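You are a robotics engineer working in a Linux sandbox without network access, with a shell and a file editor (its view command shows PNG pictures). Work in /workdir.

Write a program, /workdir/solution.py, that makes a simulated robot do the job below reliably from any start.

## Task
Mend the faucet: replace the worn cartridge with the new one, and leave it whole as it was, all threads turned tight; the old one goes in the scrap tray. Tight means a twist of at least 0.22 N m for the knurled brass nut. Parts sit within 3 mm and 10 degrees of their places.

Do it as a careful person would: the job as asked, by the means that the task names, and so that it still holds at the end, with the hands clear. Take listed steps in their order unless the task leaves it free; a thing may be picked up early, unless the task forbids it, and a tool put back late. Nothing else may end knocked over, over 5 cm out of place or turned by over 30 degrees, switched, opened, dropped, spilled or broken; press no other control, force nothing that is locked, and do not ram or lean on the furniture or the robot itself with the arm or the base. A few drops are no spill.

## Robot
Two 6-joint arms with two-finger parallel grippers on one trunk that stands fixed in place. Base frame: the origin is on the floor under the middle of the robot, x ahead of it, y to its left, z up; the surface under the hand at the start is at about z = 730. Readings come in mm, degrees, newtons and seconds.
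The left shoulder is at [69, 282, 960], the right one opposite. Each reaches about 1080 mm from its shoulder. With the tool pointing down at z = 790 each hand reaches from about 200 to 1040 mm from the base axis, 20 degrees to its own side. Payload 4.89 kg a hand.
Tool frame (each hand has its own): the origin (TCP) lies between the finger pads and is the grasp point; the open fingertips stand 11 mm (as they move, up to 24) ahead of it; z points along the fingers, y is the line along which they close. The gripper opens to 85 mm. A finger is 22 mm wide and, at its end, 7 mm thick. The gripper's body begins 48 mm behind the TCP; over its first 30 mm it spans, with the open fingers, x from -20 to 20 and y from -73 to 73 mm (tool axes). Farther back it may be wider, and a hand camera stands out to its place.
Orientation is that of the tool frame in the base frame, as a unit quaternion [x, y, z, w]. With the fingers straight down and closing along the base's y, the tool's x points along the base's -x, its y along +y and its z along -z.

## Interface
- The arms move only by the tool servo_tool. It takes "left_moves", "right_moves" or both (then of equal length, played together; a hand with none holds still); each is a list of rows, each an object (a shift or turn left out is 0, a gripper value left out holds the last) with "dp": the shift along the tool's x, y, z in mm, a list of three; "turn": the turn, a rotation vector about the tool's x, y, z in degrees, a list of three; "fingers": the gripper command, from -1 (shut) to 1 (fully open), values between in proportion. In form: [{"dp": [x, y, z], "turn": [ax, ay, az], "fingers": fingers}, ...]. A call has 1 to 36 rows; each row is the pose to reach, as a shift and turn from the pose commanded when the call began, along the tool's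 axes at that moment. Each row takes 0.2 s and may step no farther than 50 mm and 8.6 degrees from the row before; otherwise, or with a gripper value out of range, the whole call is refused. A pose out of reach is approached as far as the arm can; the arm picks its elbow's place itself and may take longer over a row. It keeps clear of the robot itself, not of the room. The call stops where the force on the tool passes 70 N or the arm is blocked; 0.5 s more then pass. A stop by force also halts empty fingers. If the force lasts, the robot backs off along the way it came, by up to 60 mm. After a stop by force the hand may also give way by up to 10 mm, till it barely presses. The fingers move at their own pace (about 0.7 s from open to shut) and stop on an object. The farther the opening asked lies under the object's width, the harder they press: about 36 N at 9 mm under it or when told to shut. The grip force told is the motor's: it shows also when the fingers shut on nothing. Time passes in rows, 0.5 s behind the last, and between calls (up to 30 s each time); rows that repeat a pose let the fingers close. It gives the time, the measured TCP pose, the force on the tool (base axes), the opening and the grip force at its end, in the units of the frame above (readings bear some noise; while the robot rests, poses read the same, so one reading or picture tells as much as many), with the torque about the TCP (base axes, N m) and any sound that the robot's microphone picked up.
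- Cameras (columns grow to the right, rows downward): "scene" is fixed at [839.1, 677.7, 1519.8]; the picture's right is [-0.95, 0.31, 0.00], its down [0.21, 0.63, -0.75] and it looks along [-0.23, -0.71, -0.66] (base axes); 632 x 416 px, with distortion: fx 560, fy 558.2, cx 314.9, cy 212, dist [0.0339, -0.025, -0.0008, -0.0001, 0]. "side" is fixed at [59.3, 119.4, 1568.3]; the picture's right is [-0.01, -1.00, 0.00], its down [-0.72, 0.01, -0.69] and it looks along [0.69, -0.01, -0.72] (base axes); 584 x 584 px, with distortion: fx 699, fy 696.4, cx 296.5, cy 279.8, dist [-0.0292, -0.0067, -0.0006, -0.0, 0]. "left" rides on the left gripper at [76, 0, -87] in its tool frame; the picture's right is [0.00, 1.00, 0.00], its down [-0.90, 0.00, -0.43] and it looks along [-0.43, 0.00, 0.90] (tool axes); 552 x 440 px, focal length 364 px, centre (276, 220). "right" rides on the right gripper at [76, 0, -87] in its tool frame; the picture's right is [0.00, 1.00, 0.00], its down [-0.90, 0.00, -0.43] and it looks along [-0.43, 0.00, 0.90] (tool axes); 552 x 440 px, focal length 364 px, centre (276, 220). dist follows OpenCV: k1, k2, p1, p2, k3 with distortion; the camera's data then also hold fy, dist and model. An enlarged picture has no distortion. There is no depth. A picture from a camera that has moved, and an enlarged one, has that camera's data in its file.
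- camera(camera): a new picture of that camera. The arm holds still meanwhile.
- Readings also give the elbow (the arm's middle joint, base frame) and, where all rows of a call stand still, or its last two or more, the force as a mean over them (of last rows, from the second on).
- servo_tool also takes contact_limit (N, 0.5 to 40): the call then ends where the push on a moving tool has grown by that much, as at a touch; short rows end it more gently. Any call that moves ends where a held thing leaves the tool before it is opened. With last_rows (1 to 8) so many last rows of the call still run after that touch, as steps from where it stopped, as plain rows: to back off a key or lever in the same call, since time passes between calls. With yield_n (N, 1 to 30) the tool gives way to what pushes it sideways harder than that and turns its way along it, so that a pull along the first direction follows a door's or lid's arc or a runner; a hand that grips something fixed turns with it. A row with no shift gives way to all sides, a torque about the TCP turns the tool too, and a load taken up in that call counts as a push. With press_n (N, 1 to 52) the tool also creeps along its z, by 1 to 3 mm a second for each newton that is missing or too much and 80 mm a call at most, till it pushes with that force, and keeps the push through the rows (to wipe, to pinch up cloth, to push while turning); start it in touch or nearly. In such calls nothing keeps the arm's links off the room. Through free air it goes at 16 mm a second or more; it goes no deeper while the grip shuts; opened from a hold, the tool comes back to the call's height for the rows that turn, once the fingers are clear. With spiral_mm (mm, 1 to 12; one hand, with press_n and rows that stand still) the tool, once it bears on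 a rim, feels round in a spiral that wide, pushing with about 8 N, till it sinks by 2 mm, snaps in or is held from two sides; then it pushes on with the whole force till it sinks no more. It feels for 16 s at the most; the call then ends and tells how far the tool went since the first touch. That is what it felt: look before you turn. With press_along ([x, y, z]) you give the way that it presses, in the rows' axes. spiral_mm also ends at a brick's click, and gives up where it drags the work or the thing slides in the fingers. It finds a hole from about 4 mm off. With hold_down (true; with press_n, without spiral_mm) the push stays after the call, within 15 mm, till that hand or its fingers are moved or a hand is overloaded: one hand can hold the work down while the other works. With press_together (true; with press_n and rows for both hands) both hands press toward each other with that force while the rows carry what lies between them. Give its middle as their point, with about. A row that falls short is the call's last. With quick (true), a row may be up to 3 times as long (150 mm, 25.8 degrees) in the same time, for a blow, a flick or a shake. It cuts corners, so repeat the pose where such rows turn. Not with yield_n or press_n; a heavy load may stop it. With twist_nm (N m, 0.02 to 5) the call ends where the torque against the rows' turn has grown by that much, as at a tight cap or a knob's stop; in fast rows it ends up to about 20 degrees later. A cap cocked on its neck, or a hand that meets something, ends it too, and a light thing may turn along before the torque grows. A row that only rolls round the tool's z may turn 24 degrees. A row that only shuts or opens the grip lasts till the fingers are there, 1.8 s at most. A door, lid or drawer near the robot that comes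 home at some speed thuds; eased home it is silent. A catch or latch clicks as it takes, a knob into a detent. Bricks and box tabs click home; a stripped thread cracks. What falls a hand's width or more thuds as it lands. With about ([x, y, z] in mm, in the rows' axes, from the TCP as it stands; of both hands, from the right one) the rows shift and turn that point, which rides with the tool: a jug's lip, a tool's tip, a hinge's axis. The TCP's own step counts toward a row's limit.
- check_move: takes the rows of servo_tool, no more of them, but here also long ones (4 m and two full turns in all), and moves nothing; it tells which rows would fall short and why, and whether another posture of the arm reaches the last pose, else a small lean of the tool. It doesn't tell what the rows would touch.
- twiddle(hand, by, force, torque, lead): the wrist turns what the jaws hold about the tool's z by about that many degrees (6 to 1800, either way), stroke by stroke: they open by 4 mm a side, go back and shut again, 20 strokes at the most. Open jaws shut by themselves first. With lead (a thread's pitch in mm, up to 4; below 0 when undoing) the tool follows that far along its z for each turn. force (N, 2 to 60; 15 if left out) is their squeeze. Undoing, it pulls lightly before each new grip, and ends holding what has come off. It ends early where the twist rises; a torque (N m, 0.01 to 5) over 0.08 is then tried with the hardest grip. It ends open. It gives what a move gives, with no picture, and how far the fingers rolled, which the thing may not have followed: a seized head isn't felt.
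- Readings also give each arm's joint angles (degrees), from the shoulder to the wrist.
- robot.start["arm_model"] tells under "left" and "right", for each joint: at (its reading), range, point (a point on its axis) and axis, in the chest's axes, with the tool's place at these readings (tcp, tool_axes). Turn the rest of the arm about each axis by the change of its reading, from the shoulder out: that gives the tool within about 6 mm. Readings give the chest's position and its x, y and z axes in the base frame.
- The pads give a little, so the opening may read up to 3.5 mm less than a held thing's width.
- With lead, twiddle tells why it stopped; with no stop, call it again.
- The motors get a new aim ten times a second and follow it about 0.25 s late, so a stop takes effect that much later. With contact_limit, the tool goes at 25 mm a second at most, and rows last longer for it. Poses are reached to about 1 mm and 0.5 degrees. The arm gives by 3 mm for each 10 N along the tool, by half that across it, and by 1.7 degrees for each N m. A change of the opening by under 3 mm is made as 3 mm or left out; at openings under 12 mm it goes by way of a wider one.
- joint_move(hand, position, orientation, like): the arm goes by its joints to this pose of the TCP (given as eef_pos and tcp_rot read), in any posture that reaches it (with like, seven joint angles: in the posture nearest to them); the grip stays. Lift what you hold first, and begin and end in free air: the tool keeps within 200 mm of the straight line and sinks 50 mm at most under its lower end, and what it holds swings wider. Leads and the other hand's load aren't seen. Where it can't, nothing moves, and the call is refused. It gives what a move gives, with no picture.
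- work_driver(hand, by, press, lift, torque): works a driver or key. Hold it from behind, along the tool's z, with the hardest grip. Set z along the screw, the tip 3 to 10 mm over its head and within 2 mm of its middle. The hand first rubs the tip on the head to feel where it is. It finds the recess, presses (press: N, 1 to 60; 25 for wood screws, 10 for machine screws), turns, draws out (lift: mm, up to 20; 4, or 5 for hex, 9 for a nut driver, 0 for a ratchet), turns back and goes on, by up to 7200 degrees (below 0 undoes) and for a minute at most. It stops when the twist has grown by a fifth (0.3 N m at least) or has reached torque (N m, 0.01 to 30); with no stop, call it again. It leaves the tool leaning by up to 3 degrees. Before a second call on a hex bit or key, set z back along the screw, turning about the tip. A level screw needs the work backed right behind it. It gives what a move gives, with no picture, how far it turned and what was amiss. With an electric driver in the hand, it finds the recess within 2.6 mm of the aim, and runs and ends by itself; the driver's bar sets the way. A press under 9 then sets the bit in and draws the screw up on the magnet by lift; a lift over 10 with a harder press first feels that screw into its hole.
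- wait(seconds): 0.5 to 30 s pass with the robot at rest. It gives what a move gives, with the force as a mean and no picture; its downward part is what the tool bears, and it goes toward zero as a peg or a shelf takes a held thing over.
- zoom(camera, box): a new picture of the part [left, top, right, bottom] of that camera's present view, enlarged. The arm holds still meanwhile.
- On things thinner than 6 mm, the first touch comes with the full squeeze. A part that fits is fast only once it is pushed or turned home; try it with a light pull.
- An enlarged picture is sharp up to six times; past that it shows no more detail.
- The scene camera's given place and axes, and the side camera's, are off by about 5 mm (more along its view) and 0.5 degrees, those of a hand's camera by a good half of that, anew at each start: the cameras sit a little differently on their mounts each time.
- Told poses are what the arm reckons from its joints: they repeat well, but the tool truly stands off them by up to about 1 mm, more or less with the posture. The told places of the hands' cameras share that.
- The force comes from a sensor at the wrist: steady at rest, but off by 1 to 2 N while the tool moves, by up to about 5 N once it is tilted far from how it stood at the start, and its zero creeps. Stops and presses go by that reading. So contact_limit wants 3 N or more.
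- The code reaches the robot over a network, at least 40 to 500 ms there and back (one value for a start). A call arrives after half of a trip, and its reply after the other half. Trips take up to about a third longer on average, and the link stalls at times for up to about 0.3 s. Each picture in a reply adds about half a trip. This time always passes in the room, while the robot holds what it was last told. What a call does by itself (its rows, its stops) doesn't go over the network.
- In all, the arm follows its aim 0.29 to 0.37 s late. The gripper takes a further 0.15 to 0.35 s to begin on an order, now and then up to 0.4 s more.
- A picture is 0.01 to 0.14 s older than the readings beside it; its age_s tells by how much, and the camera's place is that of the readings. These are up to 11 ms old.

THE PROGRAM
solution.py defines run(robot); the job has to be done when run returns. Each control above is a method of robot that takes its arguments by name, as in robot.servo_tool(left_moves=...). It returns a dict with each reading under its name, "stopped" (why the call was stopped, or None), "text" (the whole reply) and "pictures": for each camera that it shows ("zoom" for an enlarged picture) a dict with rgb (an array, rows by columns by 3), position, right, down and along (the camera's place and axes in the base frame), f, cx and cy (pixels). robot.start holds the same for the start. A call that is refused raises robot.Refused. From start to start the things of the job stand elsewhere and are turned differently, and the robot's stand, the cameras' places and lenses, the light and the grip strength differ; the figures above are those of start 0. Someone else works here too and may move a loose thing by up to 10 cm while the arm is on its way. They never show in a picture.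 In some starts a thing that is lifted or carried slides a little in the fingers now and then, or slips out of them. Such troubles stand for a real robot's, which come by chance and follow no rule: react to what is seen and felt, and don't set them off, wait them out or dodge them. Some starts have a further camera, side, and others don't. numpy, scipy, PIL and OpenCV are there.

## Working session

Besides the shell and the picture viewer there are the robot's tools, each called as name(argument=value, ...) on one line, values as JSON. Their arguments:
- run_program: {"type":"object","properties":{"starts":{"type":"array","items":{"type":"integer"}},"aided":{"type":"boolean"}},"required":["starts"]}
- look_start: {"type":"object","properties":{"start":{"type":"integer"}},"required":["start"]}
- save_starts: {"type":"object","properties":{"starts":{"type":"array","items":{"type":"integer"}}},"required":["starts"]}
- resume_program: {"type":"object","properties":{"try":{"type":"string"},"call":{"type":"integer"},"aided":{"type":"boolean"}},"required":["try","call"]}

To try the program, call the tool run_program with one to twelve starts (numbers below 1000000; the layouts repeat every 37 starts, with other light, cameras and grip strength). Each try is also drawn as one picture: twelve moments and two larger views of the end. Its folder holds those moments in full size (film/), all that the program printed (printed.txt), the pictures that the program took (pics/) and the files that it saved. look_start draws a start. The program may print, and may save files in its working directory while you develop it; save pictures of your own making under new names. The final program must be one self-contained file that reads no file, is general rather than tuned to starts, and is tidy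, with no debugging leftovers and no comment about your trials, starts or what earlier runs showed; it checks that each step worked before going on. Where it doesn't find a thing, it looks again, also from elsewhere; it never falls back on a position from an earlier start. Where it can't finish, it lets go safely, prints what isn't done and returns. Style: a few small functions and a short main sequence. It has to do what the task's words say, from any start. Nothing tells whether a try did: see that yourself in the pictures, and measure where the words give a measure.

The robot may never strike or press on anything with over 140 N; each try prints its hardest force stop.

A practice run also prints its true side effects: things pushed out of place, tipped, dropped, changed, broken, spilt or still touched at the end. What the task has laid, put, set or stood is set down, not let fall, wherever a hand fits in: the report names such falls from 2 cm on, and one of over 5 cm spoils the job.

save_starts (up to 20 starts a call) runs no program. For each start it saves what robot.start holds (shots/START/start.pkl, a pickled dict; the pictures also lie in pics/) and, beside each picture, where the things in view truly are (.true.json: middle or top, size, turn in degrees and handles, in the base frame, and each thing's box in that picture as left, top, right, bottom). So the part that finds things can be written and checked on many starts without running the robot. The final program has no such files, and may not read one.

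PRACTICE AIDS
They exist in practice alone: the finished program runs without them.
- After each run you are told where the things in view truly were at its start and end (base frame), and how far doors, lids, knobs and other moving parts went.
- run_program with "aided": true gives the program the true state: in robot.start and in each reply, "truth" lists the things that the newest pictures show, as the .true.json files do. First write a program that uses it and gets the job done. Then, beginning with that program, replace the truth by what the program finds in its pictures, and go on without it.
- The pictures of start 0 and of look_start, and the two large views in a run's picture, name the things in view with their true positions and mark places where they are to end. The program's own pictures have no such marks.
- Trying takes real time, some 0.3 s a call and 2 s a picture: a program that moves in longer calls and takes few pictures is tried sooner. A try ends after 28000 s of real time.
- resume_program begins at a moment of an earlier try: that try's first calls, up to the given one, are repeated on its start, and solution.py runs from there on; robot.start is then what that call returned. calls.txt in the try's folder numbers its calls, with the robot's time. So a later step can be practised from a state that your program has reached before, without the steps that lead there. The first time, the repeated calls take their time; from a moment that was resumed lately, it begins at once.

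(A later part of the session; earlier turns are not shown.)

```bash
cd /workdir; cat src/b1_solid.py src/b2_parts.py src/b3_vision.py
```

```text
# ---------------------------------------------------------------- shapes

class Solid:
    """A convex piece of a thing, with points along its edges and over its faces."""

    def __init__(self, paint, *corners):
        corners = np.vstack(corners).astype(float)
        hull = ConvexHull(corners)
        self.paint, self.corners = paint, corners
        self.planes = np.unique(hull.equations.round(5), axis=0)
        normals, edges = hull.equations[:, :3], []
        for face, others in enumerate(hull.neighbors):
            for k, other in enumerate(others):
                if face < other and normals[face] @ normals[other] < 0.9999:
                    a, b = corners[np.delete(hull.simplices[face], k)]
                    count = int(np.linalg.norm(b - a) / 1.5) + 1
                    edges += [(a + (b - a) * (i + 0.5) / count, unit(b - a), normals[face], normals[other])
                              for i in range(count)]
        self.edges = np.array(edges)
        triangles = corners[hull.simplices]
        areas = np.linalg.norm(np.cross(*(triangles[:, 1:] - triangles[:, :1]).swapaxes(0, 1)), axis=1)
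        chance = np.random.default_rng(0)
        faces = chance.choice(len(areas), 120, p=areas / areas.sum())
        self.skin = np.einsum("nk,nkd->nd", chance.dirichlet([1, 1, 1], len(faces)), triangles[faces])
        self.dots = np.vstack([corners[::len(corners) // 40 + 1], self.skin[::3]])

    def hides(self, points, eye):
        """Which points lie behind this solid, seen from the eye."""
        rays = eye - points
        height = (points + 0.3 * unit(rays)) @ self.planes[:, :3].T + self.planes[:, 3] + 0.01
        rate = rays @ self.planes[:, :3].T + 1e-9
        enter = np.where(rate < 0, -height / rate, 0).max(axis=1)
        leave = np.where(rate > 0, -height / rate, 1).min(axis=1)
        return np.maximum(enter, 0) < leave

    def outline(self, eye):
        """Points and directions of the creases and contours that face the eye."""
        point, _, one, two = self.edges.swapaxes(0, 1)
        facing = [np.sum(normal * (eye - point), axis=1) > 0 for normal in (one, two)]
        crease = np.sum(one * two, axis=1) < 0.9
        return self.edges[(facing[0] != facing[1]) | (crease & facing[0]), :2]


def ring(radius, z, count=48):
    angles = np.linspace(0, 2 * np.pi, count, endpoint=False)
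    return np.c_[radius * np.cos(angles), radius * np.sin(angles), np.full(count, z)]


def box(xs, ys, zs):
    return np.array([(x, y, z) for x in xs for y in ys for z in zs], float)


def grid(radius, step=4):
    steps = np.arange(-(radius // step), radius // step + 1) * step
    return box(steps, steps, [0])


def both(half):
    return -half, half


def dots(solids, pose):
    return apply(pose, np.vstack([solid.dots for solid in solids]))


def distance(points, solids, pose):
    """Roughly how far each point is from the thing; below zero inside it."""
    local = apply(inv(pose), points)
    return np.min([(local @ solid.planes[:, :3].T + solid.planes[:, 3]).max(axis=1) for solid in solids], axis=0)


def clearance(thing, others):
    """Roughly the gap between a thing and the nearest of the others, each given as (solids, pose)."""
    return min((distance(dots(*a), *b).min() for other in others for a, b in ((thing, other), (other, thing))),
               default=np.inf)


# ---------------------------------------------------------------- the things, each with its origin under its middle
# z is up; x points to the faucet's front, where the slot for the cartridge's key is.

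TABLE, PLATE, TABLE_EDGES = 730, 18.5, (210, 235)
CARTRIDGE_SEAT, NUT_SEAT, HANDLE_SEAT, HUB_HEIGHT = 76, 87, 116.4, 37.7


def cartridge(body, stem):
    return [Solid(body, ring(16, 0), ring(17.5, 1.5), ring(17.5, 36)),
            Solid(stem, ring(12, 36), ring(12, 48)),
            Solid(stem, box(both(4.5), both(4.5), (48, 69))),
            Solid("red", box((17, 20.5), both(3.5), (14, 35)), [(17, 0, 10), (20.5, 0, 10)])]


NEW, WORN = cartridge("blue", "pale"), cartridge("drab", None)
NUT = [Solid("brass", ring(27, 0), ring(26.7, 28)),
       Solid(None, ring(13.4, 28), ring(13.4, 28.1)), Solid(None, ring(23.3, -0.1), ring(23.3, 0))]
HANDLE = [Solid(None, ring(24, 0), ring(24, 32.6), ring(19, 37.7)),
          Solid("pale", box([-20], both(11), (24.3, 33.2)), box([-100], both(8), (45.6, 54.5))),
          Solid(None, ring(13.5, -0.1), ring(13.5, 0)),
          Solid(None, box((5.5, 10.5), (2.5, 7.5), (37.7, 37.8))),
          Solid("red", box((5.5, 10.5), (-7.5, -2.5), (37.7, 37.8)))]
BODY = [Solid(None, box(both(54.8), both(54.8), (0, PLATE))),
        Solid(None, ring(24.8, PLATE), ring(24.8, 86)),
        Solid(None, ring(21.5, 86), ring(21.5, 101)),
        Solid(None, *[apply(shift(x, 0, z) @ turn(y=108), ring(11, 0, 16)) for x, z in ((-24, 44), (-178, 96))]),
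        *[Solid("pale", ring(3.5, PLATE, 16) + corner, ring(3.5, PLATE + 1, 16) + corner)
          for corner in box(both(43.3), both(43.3), [0])]]
TRAY = [Solid("red", box(both(55), both(55), (0, 4))),
        *[Solid("red", apply(turn(z=a), box((55, 57), both(52), [0])), apply(turn(z=a), box((57, 60), both(55), [30])))
          for a in (0, 90, 180, 270)]]
KEEP_OUT = [Solid(None, box((-235, -500), (-700, 260), (0, 115))),
            Solid(None, box((-235, -500), both(260), [115]), box((-320, -500), both(260), [410])),
            Solid(None, box(both(235), (-280, -500), (0, 70)))]


def raised(solids, z):
    return [Solid(solid.paint, solid.corners + (0, 0, z)) for solid in solids]


FAUCET = BODY + raised(NUT, NUT_SEAT) + raised(HANDLE, HANDLE_SEAT)


@cache
def gripper(gap):
    """The two fingers, their links, the gripper's body and its camera, in the tool frame."""
    tip, half = np.interp(gap, (10, 54, 85), (24, 19.5, 11)), gap / 2
    finger = np.vstack([box(both(11), (half, half + 8), [tip]), box(both(11), (half, half + 18), [tip - 38])])
    link = np.vstack([box(both(14), (half + 2, half + 30), [tip - 38]), box(both(20), (12, 62 + gap / 8), [-70])])
    return [*[Solid(None, piece * (1, side, 1)) for piece in (finger, link) for side in (1, -1)],
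            Solid(None, box(both(20), both(40), [-48]), ring(40, -90, 12), ring(40, -200, 12)),
            Solid(None, box((-55, 97), both(16), (-82, -115)))]


# ---------------------------------------------------------------- seeing

def ramp(value, low, high):
    return np.clip((value - low) / (high - low), 0, 1)


def sample(image, pixels):
    u, v = pixels.reshape(-1, pixels.shape[-2], 2).astype("f4").transpose(2, 0, 1)
    return cv2.remap(image, u, v, cv2.INTER_LINEAR).reshape(pixels.shape[:-1] + image.shape[2:])


def paints(smooth):
    """How much each pixel looks like each paint, from 0 to 1."""
    warm, green = -np.diff(np.log(smooth + 8)).transpose(2, 0, 1)
    red, blue = ramp(warm - 0.6 * green, 0.2, 0.35), ramp(-warm - green, 0.05, 0.35)
    pale = ramp(np.median(warm + green) - warm - green, 0.04, 0.16) * ramp(smooth[..., 1], 50, 80) * (1 - blue)
    return {"red": red, "blue": blue, "brass": ramp(green - 0.5 * warm, 0.25, 0.4), "pale": pale,
            "drab": (1 - red) * (1 - blue)}


class View:
    """A picture with its camera, as maps of edges and paints. `screens` are the known things, as (solids, pose)."""

    def __init__(self, picture, mount=np.eye(4), screens=()):
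        rgb, self.f, self.screens = picture["rgb"], picture["f"], list(screens)
        self.centre = np.array([picture["cx"], picture["cy"]]) - 0.5
        if "dist" in picture:
            lens, plain = (np.array([[self.f, 0, self.centre[0]], [0, fy, self.centre[1]], [0, 0, 1]])
                           for fy in (picture["fy"], self.f))
            rgb = cv2.undistort(rgb, lens, np.array(picture["dist"]), None, plain)
        self.size = np.array(rgb.shape[1::-1])
        self.pose = np.eye(4)
        self.pose[:3] = np.column_stack([picture[key] for key in ("right", "down", "along", "position")])
        self.pose = self.pose @ mount
        smooth = cv2.GaussianBlur(rgb.astype("f4"), (0, 0), 0.9)
        self.paints = paints(smooth)
        dy, dx = self.slopes = np.gradient(np.log(smooth + 30), axis=(0, 1))
        spin = np.dstack([np.sum(dx * dx - dy * dy, axis=2), np.sum(2 * dx * dy, axis=2)])
        self.grain = spin / (np.sum(dx * dx + dy * dy, axis=2, keepdims=True) + 0.025 ** 2)
        self.unclaimed = np.ones(rgb.shape[:2], "f4")
        for solids, pose in self.screens:
            points, pixels, _ = self.edges(solids, pose, 3000)
            for pixel, scale in zip(pixels.round().astype(int), self.scale(apply(pose, points))):
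                cv2.circle(self.unclaimed, pixel.tolist(), int(1.5 * scale + 1.5), 0, -1)

    def project(self, points, mount=np.eye(4)):
        local = apply(inv(self.pose @ mount), points)
        return self.centre + self.f * local[..., :2] / np.maximum(local[..., 2:], 1)

    def scale(self, points):
        """Pixels to the millimetre at these points."""
        return self.f / np.maximum(apply(inv(self.pose), points)[..., 2], 50)

    def ground(self, pixels, z):
        rays = np.insert((pixels - self.centre) / self.f, 2, 1, axis=-1) @ self.pose[:3, :3].T
        return self.pose[:3, 3] + rays * (z - self.pose[2, 3]) / np.minimum(rays[..., 2:], -0.01)

    def shows(self, points, solids, pose):
        """Which points of a thing at this pose are in the picture and not hidden."""
        points = apply(pose, points)
        pixels = self.project(points)
        seen = np.all((pixels > 3) & (pixels < self.size - 4), axis=1)
        for pieces, place in [(solids, pose), *self.screens]:
            local, eye = apply(inv(place), points), apply(inv(place), self.pose[:3, 3])
            for piece in pieces:
                seen[seen] = ~piece.hides(local[seen], eye)
        return seen

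    def edges(self, solids, pose, most):
        """Points on the thing's visible edges, their pixels, and the edges' normals in the picture."""
        edges = np.vstack([solid.outline(apply(inv(pose), self.pose[:3, 3])) for solid in solids])
        edges = edges[::len(edges) // most + 1]
        points, ways = edges[self.shows(edges[:, 0], solids, pose)].swapaxes(0, 1)
        pixels = self.project(apply(pose, points))
        return points, pixels, unit(self.project(apply(pose, points + 0.1 * ways)) - pixels)[:, ::-1] * (1, -1)

    def patches(self, solids, pose):
        """Each of the thing's paints that shows enough of itself, with the visible points that bear it."""
        for paint in self.paints:
            skin = [solid.skin for solid in solids if solid.paint == paint]
            if skin:
                skin = np.vstack(skin)[::len(skin)]
                patch = apply(pose, skin[self.shows(skin, solids, pose)])
                if len(patch) > 5 and np.linalg.det(np.cov(self.project(patch).T / self.scale(patch))) > 2.5:
                    yield paint, patch

    def scores(self, solids, poses, slides):
        """For each pose and each slide of it, roughly how well the thing matches the picture there."""
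        blur = max(2.2 * self.scale(poses[0][:3, 3]), 1)
        lines, stripes = (cv2.GaussianBlur(self.grain * self.unclaimed[..., None], (0, 0), k * blur) for k in (1, 3))
        grain = (lines - 0.8 * stripes) * 1.4 * max(blur / 1.5, 1) ** 0.5
        scores = np.zeros((len(poses), len(slides)))
        for pose, score in zip(poses, scores):
            points, _, normals = self.edges(solids, pose, 200)
            if len(points) > 15:
                spin = np.c_[normals[:, 0] ** 2 - normals[:, 1] ** 2, 2 * normals[:, 0] * normals[:, 1]]
                score += np.sum(sample(grain, self.project(apply(pose, points) + slides[:, None])) * spin, axis=(1, 2))
                score /= len(points) + 20
                for paint, patch in self.patches(solids, pose):
                    share = sample(self.paints[paint], self.project(patch + slides[:, None])).mean(axis=1)
                    score += (0.5 if paint == "brass" else 0.2) * (share - 0.4)
        return scores

    def blobs(self, paint, height, least, most):
        """Places, at that height over the table, of the patches of this paint that have so many square millimetres."""
        _, _, stats, middles = cv2.connectedComponentsWithStats((self.paints[paint] > 0.5).astype("u1"))
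        places = self.ground(middles[1:], TABLE + height)
        areas = stats[1:, 4] / self.scale(places) ** 2
        return list(places[(least < areas) & (areas < most)])

    def news(self, before):
        """Places with edges that are due neither to known things nor to what an earlier picture shows, as (amount, place)."""
        places = self.ground(np.indices(self.size).T, TABLE + 20)
        old = cv2.dilate(np.linalg.norm(before.grain, axis=2), np.ones((5, 5)))
        new = np.linalg.norm(self.grain, axis=2) * self.unclaimed - 1 + sample(1 - old, before.project(places))
        amounts = cv2.GaussianBlur(ramp(new, 0.3, 0.6), (0, 0), 14)
        for _ in range(3):
            peak = np.unravel_index(amounts.argmax(), amounts.shape)
            yield amounts[peak], places[peak]
            amounts[np.linalg.norm(places - places[peak], axis=2) < 60] = 0


def search(solids, poses, views, slides=np.zeros((1, 3))):
    """These poses, each slid to where it matches the pictures best, as (score, pose), best first."""
    scores = sum(view.scores(solids, poses, slides) for view in views)
    return ranked((score.max(), shift(*slides[score.argmax()]) @ pose) for pose, score in zip(poses, scores))


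def matches(solids, pose, view, reach):
    """Pairs points on the thing's edges with the picture's best edge within `reach` millimetres, if there is one."""
    points, pixels, normals = view.edges(solids, pose, 600)
    if not len(points):
        return points, pixels, normals, np.zeros(0, bool)
    steps = np.linspace(-1, 1, 21)
    line = pixels[:, None] + normals[:, None] * steps[:, None] * max(reach * view.scale(apply(pose, points[0])), 1.8)
    dy, dx = (sample(slope, line) for slope in view.slopes)
    nx, ny = normals.T[:, :, None, None]
    across, along = np.linalg.norm([nx * dx + ny * dy, ny * dx - nx * dy], axis=3)
    peak = np.pad((across[:, 1:-1] >= across[:, :-2]) & (across[:, 1:-1] > across[:, 2:]), ((0, 0), (1, 1)))
    worth = np.sqrt(across) * (1 - 0.5 * steps ** 2) * (peak & (across > 0.012) & (across > 1.7 * along))
    return points, line[np.arange(len(line)), worth.argmax(axis=1)], normals, worth.max(axis=1) > 0


def nudge(values):
    return shift(*values[:3]) @ turn(*values[3:])


def refine(solids, pose, views, play, axes=np.eye(4), mount_play=(0,) * 6, reaches=(4, 2.5, 1.5, 1, 0.7)):
    """Fits the thing's edges to the pictures; returns its pose and the correction of the camera's mount.

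    `play` is how far it may shift along the axes, turn about them, and spin about its own axis.
    """
    play = np.r_[play, mount_play]
    free, values, mounted = play > 0, np.zeros(13), np.eye(4)
    frame = axes.copy()
    frame[:3, 3] = apply(pose, (0, 0, 20))

    def unpack(x):
        values[free] = x * play[free]
        return frame @ nudge(values[:6]) @ inv(frame) @ pose @ turn(z=values[6]), nudge(values[7:])

    def errors(x):
        fitted, mount = unpack(x)
        misses = np.concatenate([
            np.sum((view.project(apply(fitted, points), inv(mounted) @ mount) - pixels) * normals, axis=1)[met]
            / max(view.scale(pose[:3, 3]) * reach / 3, 0.6) for view, (points, pixels, normals, met) in zip(views, pairs)])
        return np.r_[x, np.sign(misses) * np.sqrt(np.log1p(misses ** 2))]

    x = np.zeros(free.sum())
    for reach in reaches:
        pairs = [matches(solids, unpack(x)[0], view, reach) for view in views]
        x = least_squares(errors, x, max_nfev=5).x
        for view in views:
            view.pose = view.pose @ inv(mounted) @ unpack(x)[1]
        mounted = unpack(x)[1]
    return unpack(x)


def likeness(solids, pose, views):
    """From 0 to 1, how well the pictures bear out the thing at this pose."""
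    met, painted = [], {}
    for view in views:
        _, pixels, _, found = matches(solids, pose, view, 0.8)
        met += list(found[view.unclaimed[tuple(pixels.clip(0, view.size - 1).astype(int).T[::-1])] > 0])
        for paint, patch in view.patches(solids, pose):
            painted.setdefault(paint, []).extend(sample(view.paints[paint], view.project(patch)))
    shares = [min(np.mean(values) / (0.8 if paint == "drab" else 0.35), 1) ** 2 for paint, values in painted.items()]
    return sum(met) / (len(met) + 20) * np.exp(np.mean(np.log(0.15 + 0.85 * np.array(shares or [0.7]))))
```

run_program(starts=[3,4,5,20,25,12,26,7,14,17,22,28], aided=true)

```text
start 3: the program ran to its end; ended at 501 s after 244 calls; force stops 0; side effects: none; picture: runs/020_start3/film.png
truly, at the start (base frame, mm): new cartridge middle [800.0, 106.0, 765.0], turned -148.0 degrees; knurled brass nut middle [615.0, 35.0, 831.0], turned -135.0 degrees; faucet handle middle [642.0, 8.0, 874.0], turned -135.0 degrees; scrap tray top [575.0, -126.0, 734.0], turned -104.0 degrees; blue breaker middle [739.0, 343.0, 764.0], turned -133.0 degrees; white breaker middle [779.0, 383.0, 764.0], turned -136.0 degrees; faucet leaflet middle [850.0, -191.0, 987.0], turned -135.0 degrees; blue breaker middle [817.0, 265.0, 764.0], turned -135.0 degrees; red breaker middle [820.0, 424.0, 764.0], turned -137.0 degrees; red breaker middle [857.0, 305.0, 764.0], turned -135.0 degrees; white breaker middle [898.0, 346.0, 764.0], turned -133.0 degrees; red breaker middle [894.0, 187.0, 764.0], turned -137.0 degrees; blue breaker middle [930.0, 223.0, 764.0], turned -134.0 degrees; wide green breaker middle [972.0, 265.0, 764.0], turned -136.0 degrees; long brass ground bar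 middle [926.0, 488.0, 742.0], turned -135.0 degrees; scrap tray middle [575.0, -126.0, 745.0], turned -104.0 degrees
truly, at the end (base frame, mm): new cartridge middle [614.0, 37.0, 841.0], turned -135.0 degrees; knurled brass nut middle [615.0, 35.0, 831.0], turned -3.0 degrees; faucet handle middle [641.0, 8.0, 874.0], turned -136.0 degrees; worn cartridge middle [575.0, -126.0, 769.0], turned -120.0 degrees; scrap tray top [575.0, -126.0, 734.0], turned -104.0 degrees
truly, parts that move: spare battery catch slides from 0 (shut) to 4 (open) mm: -0 at the start, -0 to -0 on the way, -0 at the end
A mishap: a move was stopped: stopped in row 2 (left hand): the held thing left the tool; the commanded pose is now the measured one.
The faucet is mended.

start 4: the program ran to its end; ended at 504 s after 235 calls; force stops 0; side effects: none; picture: runs/020_start4/film.png
truly, at the start (base frame, mm): new cartridge middle [973.0, 12.0, 765.0], turned -85.0 degrees; knurled brass nut middle [810.0, 40.0, 831.0], turned -180.0 degrees; faucet handle middle [810.0, 2.0, 874.0], turned -180.0 degrees; scrap tray top [651.0, 43.0, 734.0], turned -161.0 degrees; faucet leaflet middle [810.0, -284.0, 987.0], turned -180.0 degrees; scrap tray middle [651.0, 43.0, 745.0], turned -161.0 degrees; battery charger middle [730.0, -530.0, 826.0], turned 90.0 degrees; spare battery catch middle [890.0, -480.0, 830.0], slid to -0.0 (shut 0.0, open 4.0)
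truly, at the end (base frame, mm): new cartridge middle [811.0, 42.0, 841.0], turned 180.0 degrees; knurled brass nut middle [810.0, 40.0, 831.0], turned -2.0 degrees; faucet handle middle [810.0, 2.0, 874.0], turned -180.0 degrees; worn cartridge middle [651.0, 43.0, 769.0], turned 179.0 degrees; scrap tray top [651.0, 43.0, 734.0], turned -161.0 degrees
truly, parts that move: spare battery catch slides from 0 (shut) to 4 (open) mm: -0 at the start, -0 to -0 on the way, -0 at the end
The faucet is mended.

start 5: the program ran to its end; ended at 690 s after 298 calls; force stops 0; side effects: none; picture: runs/020_start5/film.png
truly, at the start (base frame, mm): new cartridge middle [903.0, -85.0, 765.0], turned -168.0 degrees; knurled brass nut middle [760.0, -10.0, 831.0], turned -180.0 degrees; faucet handle middle [760.0, -48.0, 874.0], turned -180.0 degrees; scrap tray top [897.0, 40.0, 734.0], turned -6.0 degrees; faucet leaflet middle [755.0, -334.0, 987.0], turned 179.0 degrees
truly, at the end (base frame, mm): new cartridge middle [760.0, -8.0, 841.0], turned 179.0 degrees; knurled brass nut middle [760.0, -10.0, 831.0], turned -24.0 degrees; faucet handle middle [760.0, -48.0, 874.0], turned -180.0 degrees; worn cartridge middle [898.0, 40.0, 769.0], turned 180.0 degrees; scrap tray top [897.0, 40.0, 734.0], turned -6.0 degrees; faucet leaflet middle [755.0, -334.0, 987.0], turned 179.0 degrees
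A mishap: a move was stopped: stopped in row 2 (right hand): the held thing left the tool; the commanded pose is now the measured one.
A mishap: the nut is not in the fingers.
The faucet is mended.

start 20: the program ran to its end; ended at 1536 s after 390 calls; force stops 0; side effects: none; picture: runs/020_start20/film.png
truly, at the start (base frame, mm): new cartridge middle [497.0, -451.0, 765.0], turned 75.0 degrees; knurled brass nut middle [610.0, -510.0, 831.0], turned -180.0 degrees; faucet handle middle [610.0, -548.0, 874.0], turned -180.0 degrees; scrap tray top [481.0, -566.0, 734.0], turned -174.0 degrees; faucet leaflet middle [610.0, -833.0, 987.0], turned -180.0 degrees; scrap tray middle [481.0, -566.0, 745.0], turned -174.0 degrees
truly, at the end (base frame, mm): new cartridge middle [610.0, -509.0, 841.0], turned 179.0 degrees; knurled brass nut middle [610.0, -510.0, 831.0], turned 22.0 degrees; faucet handle middle [936.0, -556.0, 779.0], turned 87.0 degrees; worn cartridge middle [480.0, -566.0, 769.0], turned 179.0 degrees; scrap tray top [481.0, -566.0, 734.0], turned -174.0 degrees; faucet leaflet middle [610.0, -833.0, 987.0], turned -180.0 degrees; scrap tray middle [481.0, -566.0, 745.0], turned -174.0 degrees; red breaker middle [915.0, -600.0, 764.0], turned 178.0 degrees; blue breaker middle [934.0, -486.0, 764.0], turned -156.0 degrees; blue breaker middle [966.0, -600.0, 764.0], turned -180.0 degrees; red breaker middle [973.0, -490.0, 764.0], turned -179.0 degrees; blue breaker middle [915.0, -380.0, 764.0], turned -178.0 degrees
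A mishap: a move was stopped: stopped in row 10 (right hand): the held thing left the tool; the commanded pose is now the measured one.
A mishap: the handle is not where it was.
A mishap: the handle is nowhere to be seen.
A mishap: the handle is nowhere to be seen.
Stopped: the work on the handle failed again and again. Not done: press the handle on.

start 25: the program ran to its end; ended at 607 s after 267 calls; force stops 0; side effects: none; picture: runs/020_start25/film.png
truly, at the start (base frame, mm): new cartridge middle [766.0, 145.0, 765.0], turned 125.0 degrees; knurled brass nut middle [660.0, -10.0, 831.0], turned -180.0 degrees; faucet handle middle [660.0, -48.0, 874.0], turned -180.0 degrees; scrap tray top [822.0, -35.0, 734.0], turned 86.0 degrees; faucet leaflet middle [660.0, -334.0, 987.0], turned -180.0 degrees
truly, at the end (base frame, mm): new cartridge middle [659.0, -8.0, 841.0], turned 180.0 degrees; knurled brass nut middle [660.0, -10.0, 831.0], turned -24.0 degrees; faucet handle middle [660.0, -48.0, 874.0], turned -180.0 degrees; worn cartridge middle [822.0, -34.0, 769.0], turned -90.0 degrees; scrap tray top [822.0, -35.0, 734.0], turned 86.0 degrees; faucet leaflet middle [660.0, -334.0, 987.0], turned -180.0 degrees; battery charger middle [580.0, -580.0, 826.0], turned 90.0 degrees
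A mishap: a move was stopped: stopped in row 9 (left hand): the held thing left the tool; the commanded pose is now the measured one.
The faucet is mended.

start 12: the program ran to its end; ended at 585 s after 251 calls; force stops 0; side effects: none; picture: runs/020_start12/film.png
truly, at the start (base frame, mm): new cartridge middle [712.0, -398.0, 765.0], turned -116.0 degrees; knurled brass nut middle [610.0, -510.0, 831.0], turned -180.0 degrees; faucet handle middle [610.0, -548.0, 874.0], turned -180.0 degrees; scrap tray top [464.0, -461.0, 734.0], turned 147.0 degrees; faucet leaflet middle [604.0, -832.0, 987.0], turned -180.0 degrees; scrap tray middle [464.0, -461.0, 745.0], turned 147.0 degrees
truly, at the end (base frame, mm): new cartridge middle [611.0, -508.0, 841.0], turned 180.0 degrees; knurled brass nut middle [610.0, -510.0, 831.0], turned 12.0 degrees; faucet handle middle [610.0, -548.0, 874.0], turned -180.0 degrees; worn cartridge middle [464.0, -461.0, 769.0], turned 180.0 degrees; scrap tray top [464.0, -461.0, 734.0], turned 147.0 degrees
truly, parts that move: spare battery catch slides from 0 (shut) to 4 (open) mm: -0 at the start, -0 to -0 on the way, -0 at the end
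The faucet is mended.

start 26: the program ran to its end; ended at 459 s after 217 calls; force stops 0; side effects: none; picture: runs/020_start26/film.png
truly, at the start (base frame, mm): new cartridge middle [820.0, 41.0, 765.0], turned -91.0 degrees; knurled brass nut middle [615.0, 35.0, 831.0], turned -135.0 degrees; faucet handle middle [642.0, 8.0, 874.0], turned -135.0 degrees; scrap tray top [455.0, -47.0, 734.0], turned -131.0 degrees; blue breaker middle [739.0, 343.0, 764.0], turned -133.0 degrees; white breaker middle [779.0, 383.0, 764.0], turned -136.0 degrees; faucet leaflet middle [851.0, -186.0, 987.0], turned -134.0 degrees; blue breaker middle [817.0, 265.0, 764.0], turned -135.0 degrees; red breaker middle [820.0, 424.0, 764.0], turned -137.0 degrees; red breaker middle [857.0, 305.0, 764.0], turned -135.0 degrees; scrap tray middle [455.0, -47.0, 745.0], turned -131.0 degrees; white breaker middle [898.0, 346.0, 764.0], turned -133.0 degrees; red breaker middle [894.0, 187.0, 764.0], turned -137.0 degrees; blue breaker middle [930.0, 223.0, 764.0], turned -134.0 degrees
truly, at the end (base frame, mm): new cartridge middle [613.0, 37.0, 841.0], turned -134.0 degrees; knurled brass nut middle [615.0, 35.0, 831.0], turned -44.0 degrees; faucet handle middle [642.0, 9.0, 874.0], turned -135.0 degrees; worn cartridge middle [455.0, -49.0, 769.0], turned -120.0 degrees; scrap tray top [455.0, -47.0, 734.0], turned -131.0 degrees
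truly, parts that move: spare battery catch slides from 0 (shut) to 4 (open) mm: -0 at the start, -0 to -0 on the way, -0 at the end
The faucet is mended.

start 7: the program ran to its end; ended at 587 s after 285 calls; force stops 0; side effects: none; picture: runs/020_start7/film.png
truly, at the start (base frame, mm): new cartridge middle [980.0, 103.0, 765.0], turned -121.0 degrees; knurled brass nut middle [792.0, 0.0, 831.0], turned -135.0 degrees; faucet handle middle [819.0, -27.0, 874.0], turned -135.0 degrees; scrap tray top [731.0, -167.0, 734.0], turned -123.0 degrees; scrap tray middle [731.0, -167.0, 745.0], turned -123.0 degrees; faucet leaflet middle [1021.0, -229.0, 987.0], turned -135.0 degrees
truly, at the end (base frame, mm): new cartridge middle [790.0, 1.0, 841.0], turned -135.0 degrees; knurled brass nut middle [792.0, 0.0, 831.0], turned 10.0 degrees; faucet handle middle [819.0, -27.0, 874.0], turned -135.0 degrees; worn cartridge middle [730.0, -167.0, 769.0], turned 119.0 degrees; scrap tray top [731.0, -167.0, 734.0], turned -123.0 degrees
A mishap: a move was stopped: stopped in row 11 (left hand): the held thing left the tool; the commanded pose is now the measured one.
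The faucet is mended.

start 14: the program ran to its end; ended at 672 s after 284 calls; force stops 0; side effects: none; picture: runs/020_start14/film.png
truly, at the start (base frame, mm): new cartridge middle [835.0, 60.0, 765.0], turned 42.0 degrees; knurled brass nut middle [660.0, 90.0, 831.0], turned -180.0 degrees; faucet handle middle [660.0, 52.0, 874.0], turned -180.0 degrees; scrap tray top [527.0, 6.0, 734.0], turned 168.0 degrees; faucet leaflet middle [660.0, -234.0, 987.0], turned -180.0 degrees; scrap tray middle [527.0, 6.0, 745.0], turned 168.0 degrees; battery charger middle [580.0, -480.0, 826.0], turned 90.0 degrees
truly, at the end (base frame, mm): new cartridge middle [660.0, 92.0, 841.0], turned 179.0 degrees; knurled brass nut middle [660.0, 90.0, 831.0], turned 23.0 degrees; faucet handle middle [660.0, 52.0, 874.0], turned -180.0 degrees; worn cartridge middle [525.0, 7.0, 769.0], turned -179.0 degrees; scrap tray top [527.0, 6.0, 734.0], turned 168.0 degrees; faucet leaflet middle [660.0, -234.0, 987.0], turned -180.0 degrees; battery charger middle [580.0, -480.0, 826.0], turned 90.0 degrees
A mishap: the handle sits askew in the fingers.
A mishap: a move was stopped: stopped in row 9 (left hand): the held thing left the tool; the commanded pose is now the measured one.
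The faucet is mended.

start 17: the program ran to its end; ended at 459 s after 217 calls; force stops 0; side effects: none; picture: runs/020_start17/film.png
truly, at the start (base frame, mm): new cartridge middle [695.0, 14.0, 765.0], turned -145.0 degrees; knurled brass nut middle [544.0, 35.0, 831.0], turned -135.0 degrees; faucet handle middle [571.0, 8.0, 874.0], turned -135.0 degrees; scrap tray top [415.0, -31.0, 734.0], turned -160.0 degrees; faucet leaflet middle [773.0, -193.0, 987.0], turned -135.0 degrees; scrap tray middle [415.0, -31.0, 745.0], turned -160.0 degrees; blue breaker middle [668.0, 343.0, 764.0], turned -133.0 degrees; blue breaker middle [746.0, 265.0, 764.0], turned -135.0 degrees; white breaker middle [709.0, 383.0, 764.0], turned -136.0 degrees
truly, at the end (base frame, mm): new cartridge middle [544.0, 36.0, 841.0], turned -135.0 degrees; knurled brass nut middle [544.0, 35.0, 831.0], turned -45.0 degrees; faucet handle middle [571.0, 8.0, 874.0], turned -135.0 degrees; worn cartridge middle [416.0, -31.0, 769.0], turned -150.0 degrees; scrap tray top [415.0, -31.0, 734.0], turned -160.0 degrees
truly, parts that move: spare battery catch slides from 0 (shut) to 4 (open) mm: -0 at the start, -0 to -0 on the way, -0 at the end
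The faucet is mended.

start 22: the program ran to its end; ended at 582 s after 265 calls; force stops 0; side effects: none; picture: runs/020_start22/film.png
truly, at the start (base frame, mm): new cartridge middle [840.0, 64.0, 765.0], turned -61.0 degrees; knurled brass nut middle [757.0, 35.0, 831.0], turned -135.0 degrees; faucet handle middle [783.0, 8.0, 874.0], turned -135.0 degrees; scrap tray top [600.0, -9.0, 734.0], turned -156.0 degrees; scrap tray middle [600.0, -9.0, 745.0], turned -156.0 degrees
truly, at the end (base frame, mm): new cartridge middle [755.0, 36.0, 841.0], turned -135.0 degrees; knurled brass nut middle [757.0, 35.0, 831.0], turned 10.0 degrees; faucet handle middle [784.0, 9.0, 874.0], turned -135.0 degrees; worn cartridge middle [599.0, -9.0, 769.0], turned -120.0 degrees; scrap tray top [600.0, -9.0, 734.0], turned -156.0 degrees
A mishap: the new cartridge is not where it was.
A mishap: a move was stopped: stopped in row 11 (left hand): the held thing left the tool; the commanded pose is now the measured one.
A mishap: a move was stopped: stopped in row 9 (left hand): the held thing left the tool; the commanded pose is now the measured one.
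The faucet is mended.

start 28: the program ran to its end; ended at 510 s after 234 calls; force stops 0; side effects: none; picture: runs/020_start28/film.png
truly, at the start (base frame, mm): new cartridge middle [834.0, 210.0, 765.0], turned 78.0 degrees; knurled brass nut middle [686.0, 35.0, 831.0], turned -135.0 degrees; faucet handle middle [713.0, 8.0, 874.0], turned -135.0 degrees; scrap tray top [650.0, -141.0, 734.0], turned -116.0 degrees; faucet leaflet middle [915.0, -193.0, 987.0], turned -135.0 degrees; scrap tray middle [650.0, -141.0, 745.0], turned -116.0 degrees; blue breaker middle [810.0, 343.0, 764.0], turned -133.0 degrees
truly, at the end (base frame, mm): new cartridge middle [685.0, 36.0, 841.0], turned -133.0 degrees; knurled brass nut middle [686.0, 35.0, 831.0], turned -46.0 degrees; faucet handle middle [713.0, 9.0, 874.0], turned -135.0 degrees; worn cartridge middle [650.0, -141.0, 769.0], turned -150.0 degrees; scrap tray top [650.0, -141.0, 734.0], turned -116.0 degrees
truly, parts that move: spare battery catch slides from 0 (shut) to 4 (open) mm: -0 at the start, -0 to -0 on the way, -0 at the end
The faucet is mended.
```

```bash
cd /workdir; python3 dev/drops.py '020*'; grep -n "!!" runs/020_start20/trace.txt; cat dev/tr.py
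```

```text
== 020_start12
== 020_start14
237 REAL put_on at (21, -63) z165: [handle true (-20, -85) z28 t0] f0.88/t4 g48.00 c0.89 c0.86 ->    !! The faucet is mended.
== 020_start17
== 020_start20
203 REAL put_on at (14, -48) z181: [handle true (-47, -327) z49 t111] f0.69/t178 f0.33/t91 f0.23/t139 f0.48/t87 f0.47/t88 f0.38/t84 f0.38/t119 ->  the handle is not where it was.
== 020_start22
139 REAL take at (-39, -81) z102: [new true (-41, -88) z35 t0] f0.90/t0 g9.00 c0.89 ->  a move was stopped: stopped in row 9 (left 
154 REAL take at (-42, -88) z100: [new true (-43, -90) z35 t0] f0.92/t0 g9.00 c0.92 c0.92 g54.00 c0.95 c0.88 ->    !! The faucet is mended.
== 020_start25
122 REAL take at (122, -2) z103: [worn true (123, 1) z35 t0] f0.87/t0 g9.00 c0.91 c0.65 c0.60 g9.00 c0.91 ->    !! The faucet is mended.
== 020_start26
== 020_start28
== 020_start3
147 REAL lift at (-143, -82) z84: [nut true (-146, -70) z14 t0] f0.96/t1 g54.00 c0.94 c0.91 g48.00 c0.82 c0.87 ->    !! The faucet is mended.
== 020_start4
== 020_start5
125 REAL lift at (-54, -73) z139: [worn true (-51, -83) z35 t0] f0.91/t0 g9.00 c0.92 c0.79 c0.74 g35.00 c0.94 ->  the nut is not in the fingers.
== 020_start7
146 REAL set_do at (11, -144) z150: [new true (-1, -165) z35 t0] f0.91/t0 g9.00 c0.93 c0.94 g9.00 c0.93 c0.91 ->    !! The faucet is mended.
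248:   !! A mishap: a move was stopped: stopped in row 10 (right hand): the held thing left the tool; the commanded pose is now the measured one.
326:   !! A mishap: the handle is not where it was.
397:   !! A mishap: the handle is nowhere to be seen.
468:   !! A mishap: the handle is nowhere to be seen.
471:   !! Stopped: the work on the handle failed again and again. Not done: press the handle on.
import sys,re
run=sys.argv[1]; lo=int(sys.argv[2]) if len(sys.argv)>2 else 0; hi=int(sys.argv[3]) if len(sys.argv)>3 else 10**6
mode=sys.argv[4] if len(sys.argv)>4 else 'k'
import glob
f=glob.glob(f'/workdir/runs/{run}/trace.txt')[0]; n=0
for l in open(f):
    l=l.rstrip(); m=re.match(r'(\d+) ',l)
    if m: n=int(m.group(1))
    if not lo<=n<=hi: continue
    l=re.sub(r'; the commanded pose[^\'"]*','',l); l=re.sub(r' \((left|right) hand\)','',l).replace('the force on the tool changed by as much as was asked','touch').replace('stopped in ','').replace('cartridge','c')
    l=re.sub(r'(<\w*){2}(<[\w<]*)',lambda m:m.group(0)[:len(m.group(0))-len(m.group(2))],l); l=re.sub(r' +',' ',l).replace(', ',',')
    if mode=='k':
        if ' PIC ' in l or ('## glance' in l and ' 0.00' in l): continue
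        if re.match(r'\d+ (c=\d+ )?t=\d+ (go|open|shut<open)<',l) and not l.endswith(']') and not re.search(r'gf=[1-9]',l.split('open<')[-1] if 'open<' in l else ''): continue
    elif mode=='n':
        if not ('##' in l or '!!' in l or 'heard' in l or 'row' in l) or ('## glance' in l): continue
    elif mode=='m' and ' PIC ' in l: continue
    print(l[:230])
```

View /workdir/runs/020_start20/film.png

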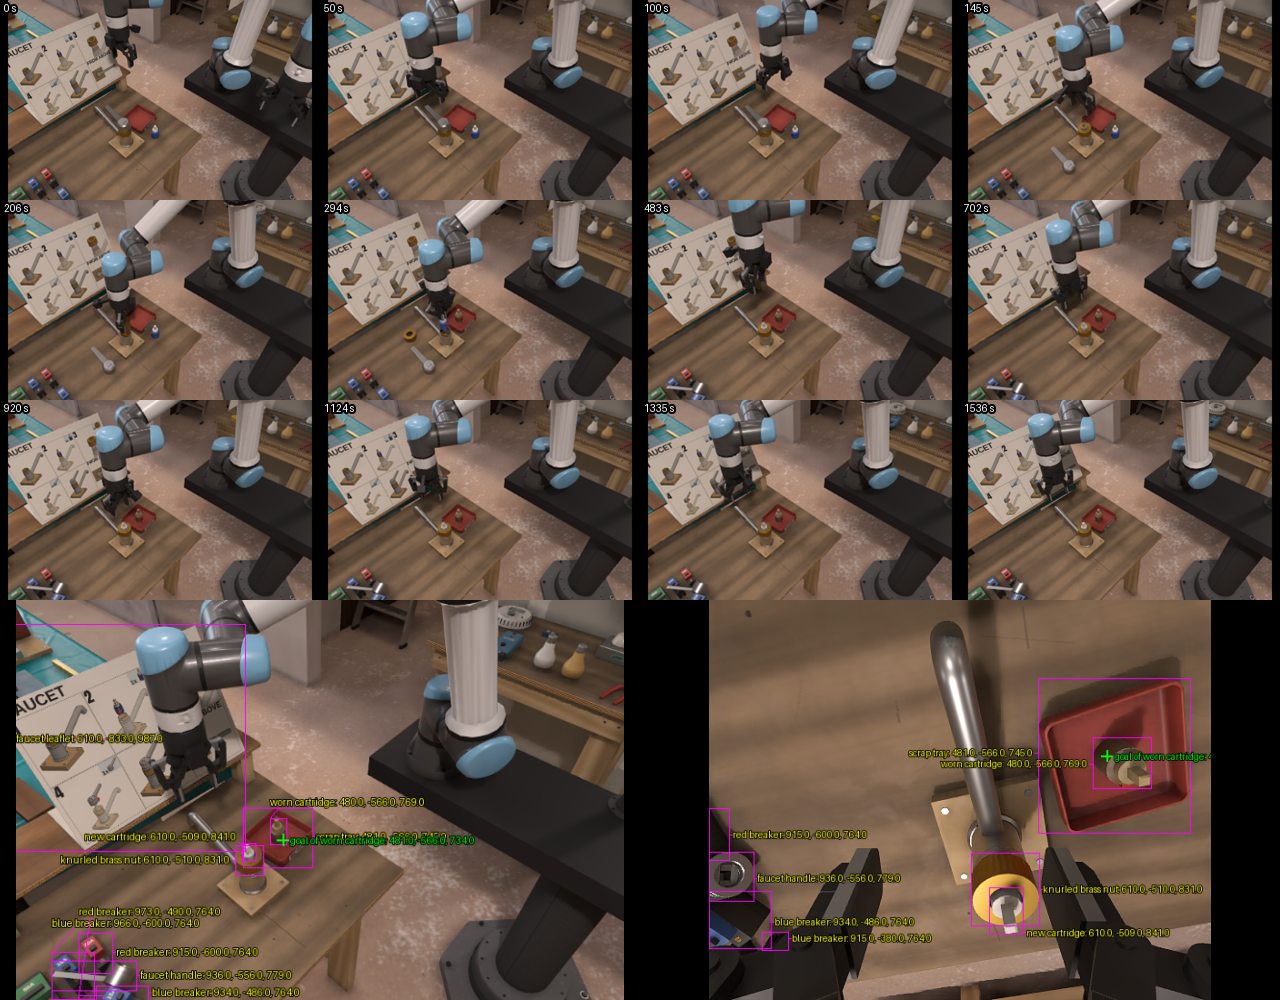

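```bash
cd /workdir; python3 dev/tr.py 020_start20 192 212 a; python3 dev/tr.py 020_start20 212 300 n | head -50
```

```text
192 c=45 t=425 go<take<fetch r p=[734.2,-471.5,968.3] F=[0.5,-0.3,-0.1] Tz=0.02 gap=69.9 gf=0.2 q7=74.5
193 c=45 t=426 shut<open<take r p=[734.3,-471.5,968.2] F=[0.1,-0.2,-0.1] Tz=0.02 gap=60.0 gf=0.1 q7=74.5
194 c=45 t=428 go<take<fetch r p=[734.5,-472.2,822.4] F=[0.0,0.1,0.6] Tz=0.04 gap=60.0 gf=0.1 q7=74.3
195 PIC 34 picture<confirm<take right new [610,-509,841] 179 t0 | knur [610,-510,831] 22 t0 | fauc [735,-510,758] 180 t0 | worn [480,-566,769] 179 t0 | scra [481,-566,745] -174 t0
 ## confirm handle 0.87 p=[ 733.9 -472.1 730. ] yaw=89.8 tilt=0.0 TRUE [735.0,-510.0,758.0] 90 t0
196 c=46 t=433 take<fetch<put_on_faucet r p=[734.4,-471.2,755.3] F=[0.9,-0.2,0.4] Tz=0.04 gap=60.0 gf=0.0 q7=74.4
197 c=46 t=434 go<settle<take r p=[734.4,-471.6,752.2] F=[0.6,0.4,0.3] Tz=0.04 gap=60.0 gf=0.1 q7=74.4
198 c=46 t=435 go<settle<take r p=[734.3,-471.6,752.2] F=[0.4,0.4,0.2] Tz=0.03 gap=60.0 gf=0.2 q7=74.4
199 c=46 t=436 go<settle<take r p=[733.7,-472.0,752.2] F=[-0.1,0.2,0.0] Tz=0.03 gap=60.0 gf=0.0 q7=74.3
200 c=46 t=438 shut<take<fetch r p=[733.9,-472.0,752.3] F=[0.4,-0.1,-0.1] Tz=0.04 gap=47.9 gf=36.9 q7=74.3
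201 c=46 t=441 go<lift<take r p=[734.0,-471.7,781.6] F=[0.7,0.1,-2.0] Tz=0.02 gap=47.9 gf=36.8 q7=74.3
202 c=46 t=442 go<carry<lift r p=[734.0,-472.0,812.3] F=[-0.3,0.1,-1.6] Tz=0.01 gap=47.9 gf=36.4 q7=74.3
203 c=46 t=445 go<carry<put_on_faucet r p=[656.7,-495.6,911.0] F=[0.5,0.6,-0.3] Tz=0.03 gap=17.1 gf=1.4 q7=70.0 ['row 10: the held thing left the tool']
 !! A mishap: a move was stopped: row 10: the held thing left the tool
204 c=46 t=447 shut<open<let_go r p=[656.4,-495.8,911.2] F=[0.9,0.3,-0.1] Tz=0.03 gap=60.8 gf=0.1 q7=70.0
205 c=46 t=448 draw_back<let_go<free_hand r p=[656.3,-495.5,968.1] F=[0.1,-0.2,0.2] Tz=0.03 gap=60.8 gf=0.0 q7=70.0
206 c=46 t=450 go<look<examine r p=[656.6,-533.6,968.0] F=[0.4,0.1,0.3] Tz=0.03 gap=60.8 gf=0.0 q7=60.2
207 PIC 35 picture<look<examine right new [610,-509,841] 179 t0 | knur [610,-510,831] 22 t0 | fauc [936,-556,779] 87 t111 | worn [480,-566,769] 179 t0 | scra [481,-566,745] -174 t0
208 c=46 t=455 go<look<examine r p=[656.6,-533.4,968.1] F=[0.3,0.1,0.3] Tz=0.04 gap=60.8 gf=0.0 q7=-57.6
209 c=46 t=456 go<look<examine r p=[656.6,-533.4,968.0] F=[0.7,0.2,-0.2] Tz=0.02 gap=60.8 gf=0.0 q7=-59.9
210 PIC 36 picture<look<examine right new [610,-509,841] 179 t0 | knur [610,-510,831] 22 t0 | fauc [936,-556,779] 87 t111 | worn [480,-566,769] 179 t0 | scra [481,-566,745] -174 t0
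 ## find handle 0.69 p=[ 606. -521. 825.9] yaw=90.6 tilt=177.5 TRUE [936.0,-556.0,779.0] -3 t111
211 c=69 t=483 go<look<survey r p=[609.0,-509.8,1080.1] F=[0.4,0.0,-0.1] Tz=0.02 gap=60.8 gf=0.1 q7=-135.1
212 PIC 37 picture<look<survey right new [610,-509,841] 179 t0 | knur [610,-510,831] 22 t0 | fauc [936,-556,779] 87 t111 | worn [480,-566,769] 179 t0 | scra [481,-566,745] -174 t0
 ## find handle 0.33 p=[ 629.2 -684.8 813. ] yaw=-107.3 tilt=90.7 TRUE [936.0,-556.0,779.0] -3 t111
 ## find handle 0.23 p=[ 576.1 -604.4 779.9] yaw=163.8 tilt=138.8 TRUE [936.0,-556.0,779.0] -3 t111
 ## find handle 0.48 p=[ 582. -612.7 741.2] yaw=63.9 tilt=86.7 TRUE [936.0,-556.0,779.0] -3 t111
 ## find handle 0.47 p=[ 567.6 -524.5 865.9] yaw=82.1 tilt=87.7 TRUE [936.0,-556.0,779.0] -3 t111
 ## find handle 0.38 p=[ 637.2 -557. 803.1] yaw=103.4 tilt=83.5 TRUE [936.0,-556.0,779.0] -3 t111
 ## find handle 0.38 p=[ 186.6 -406. 807.6] yaw=-169.7 tilt=119.3 TRUE [936.0,-556.0,779.0] -3 t111
 ## find handle 0.37 p=[ 577.6 -618.1 770.5] yaw=-87.1 tilt=97.5 TRUE [936.0,-556.0,779.0] -3 t111
 ## find handle 0.32 p=[ 580.5 -623.7 780. ] yaw=81.9 tilt=95.6 TRUE [936.0,-556.0,779.0] -3 t111
 ## find handle 0.42 p=[ 577.1 -566.3 810.6] yaw=80.4 tilt=91.6 TRUE [936.0,-556.0,779.0] -3 t111
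 ## grip handle 48.00 p=[ 605.8 -521. 830.9] yaw=75.6 tilt=2.5 TRUE [936.0,-556.0,779.0] -3 t111
 ## confirm handle 0.00 p=[ 609. -520.8 825.9] yaw=86.8 tilt=177.5 TRUE [936.0,-556.0,779.0] -3 t111
 !! A mishap: the handle is not where it was.
 ## find handle 0.41 p=[ 570.6 -540.4 810.6] yaw=85.1 tilt=93.1 TRUE [936.0,-556.0,779.0] -3 t111
 ## find handle 0.32 p=[ 638.2 -673.5 811.7] yaw=-102.7 tilt=94.1 TRUE [936.0,-556.0,779.0] -3 t111
 ## find handle 0.00 TRUE [936.0,-556.0,779.0] -3 t111
 ## find handle 0.51 p=[ 567.9 -523.6 865.4] yaw=81.9 tilt=87.2 TRUE [936.0,-556.0,779.0] -3 t111
```

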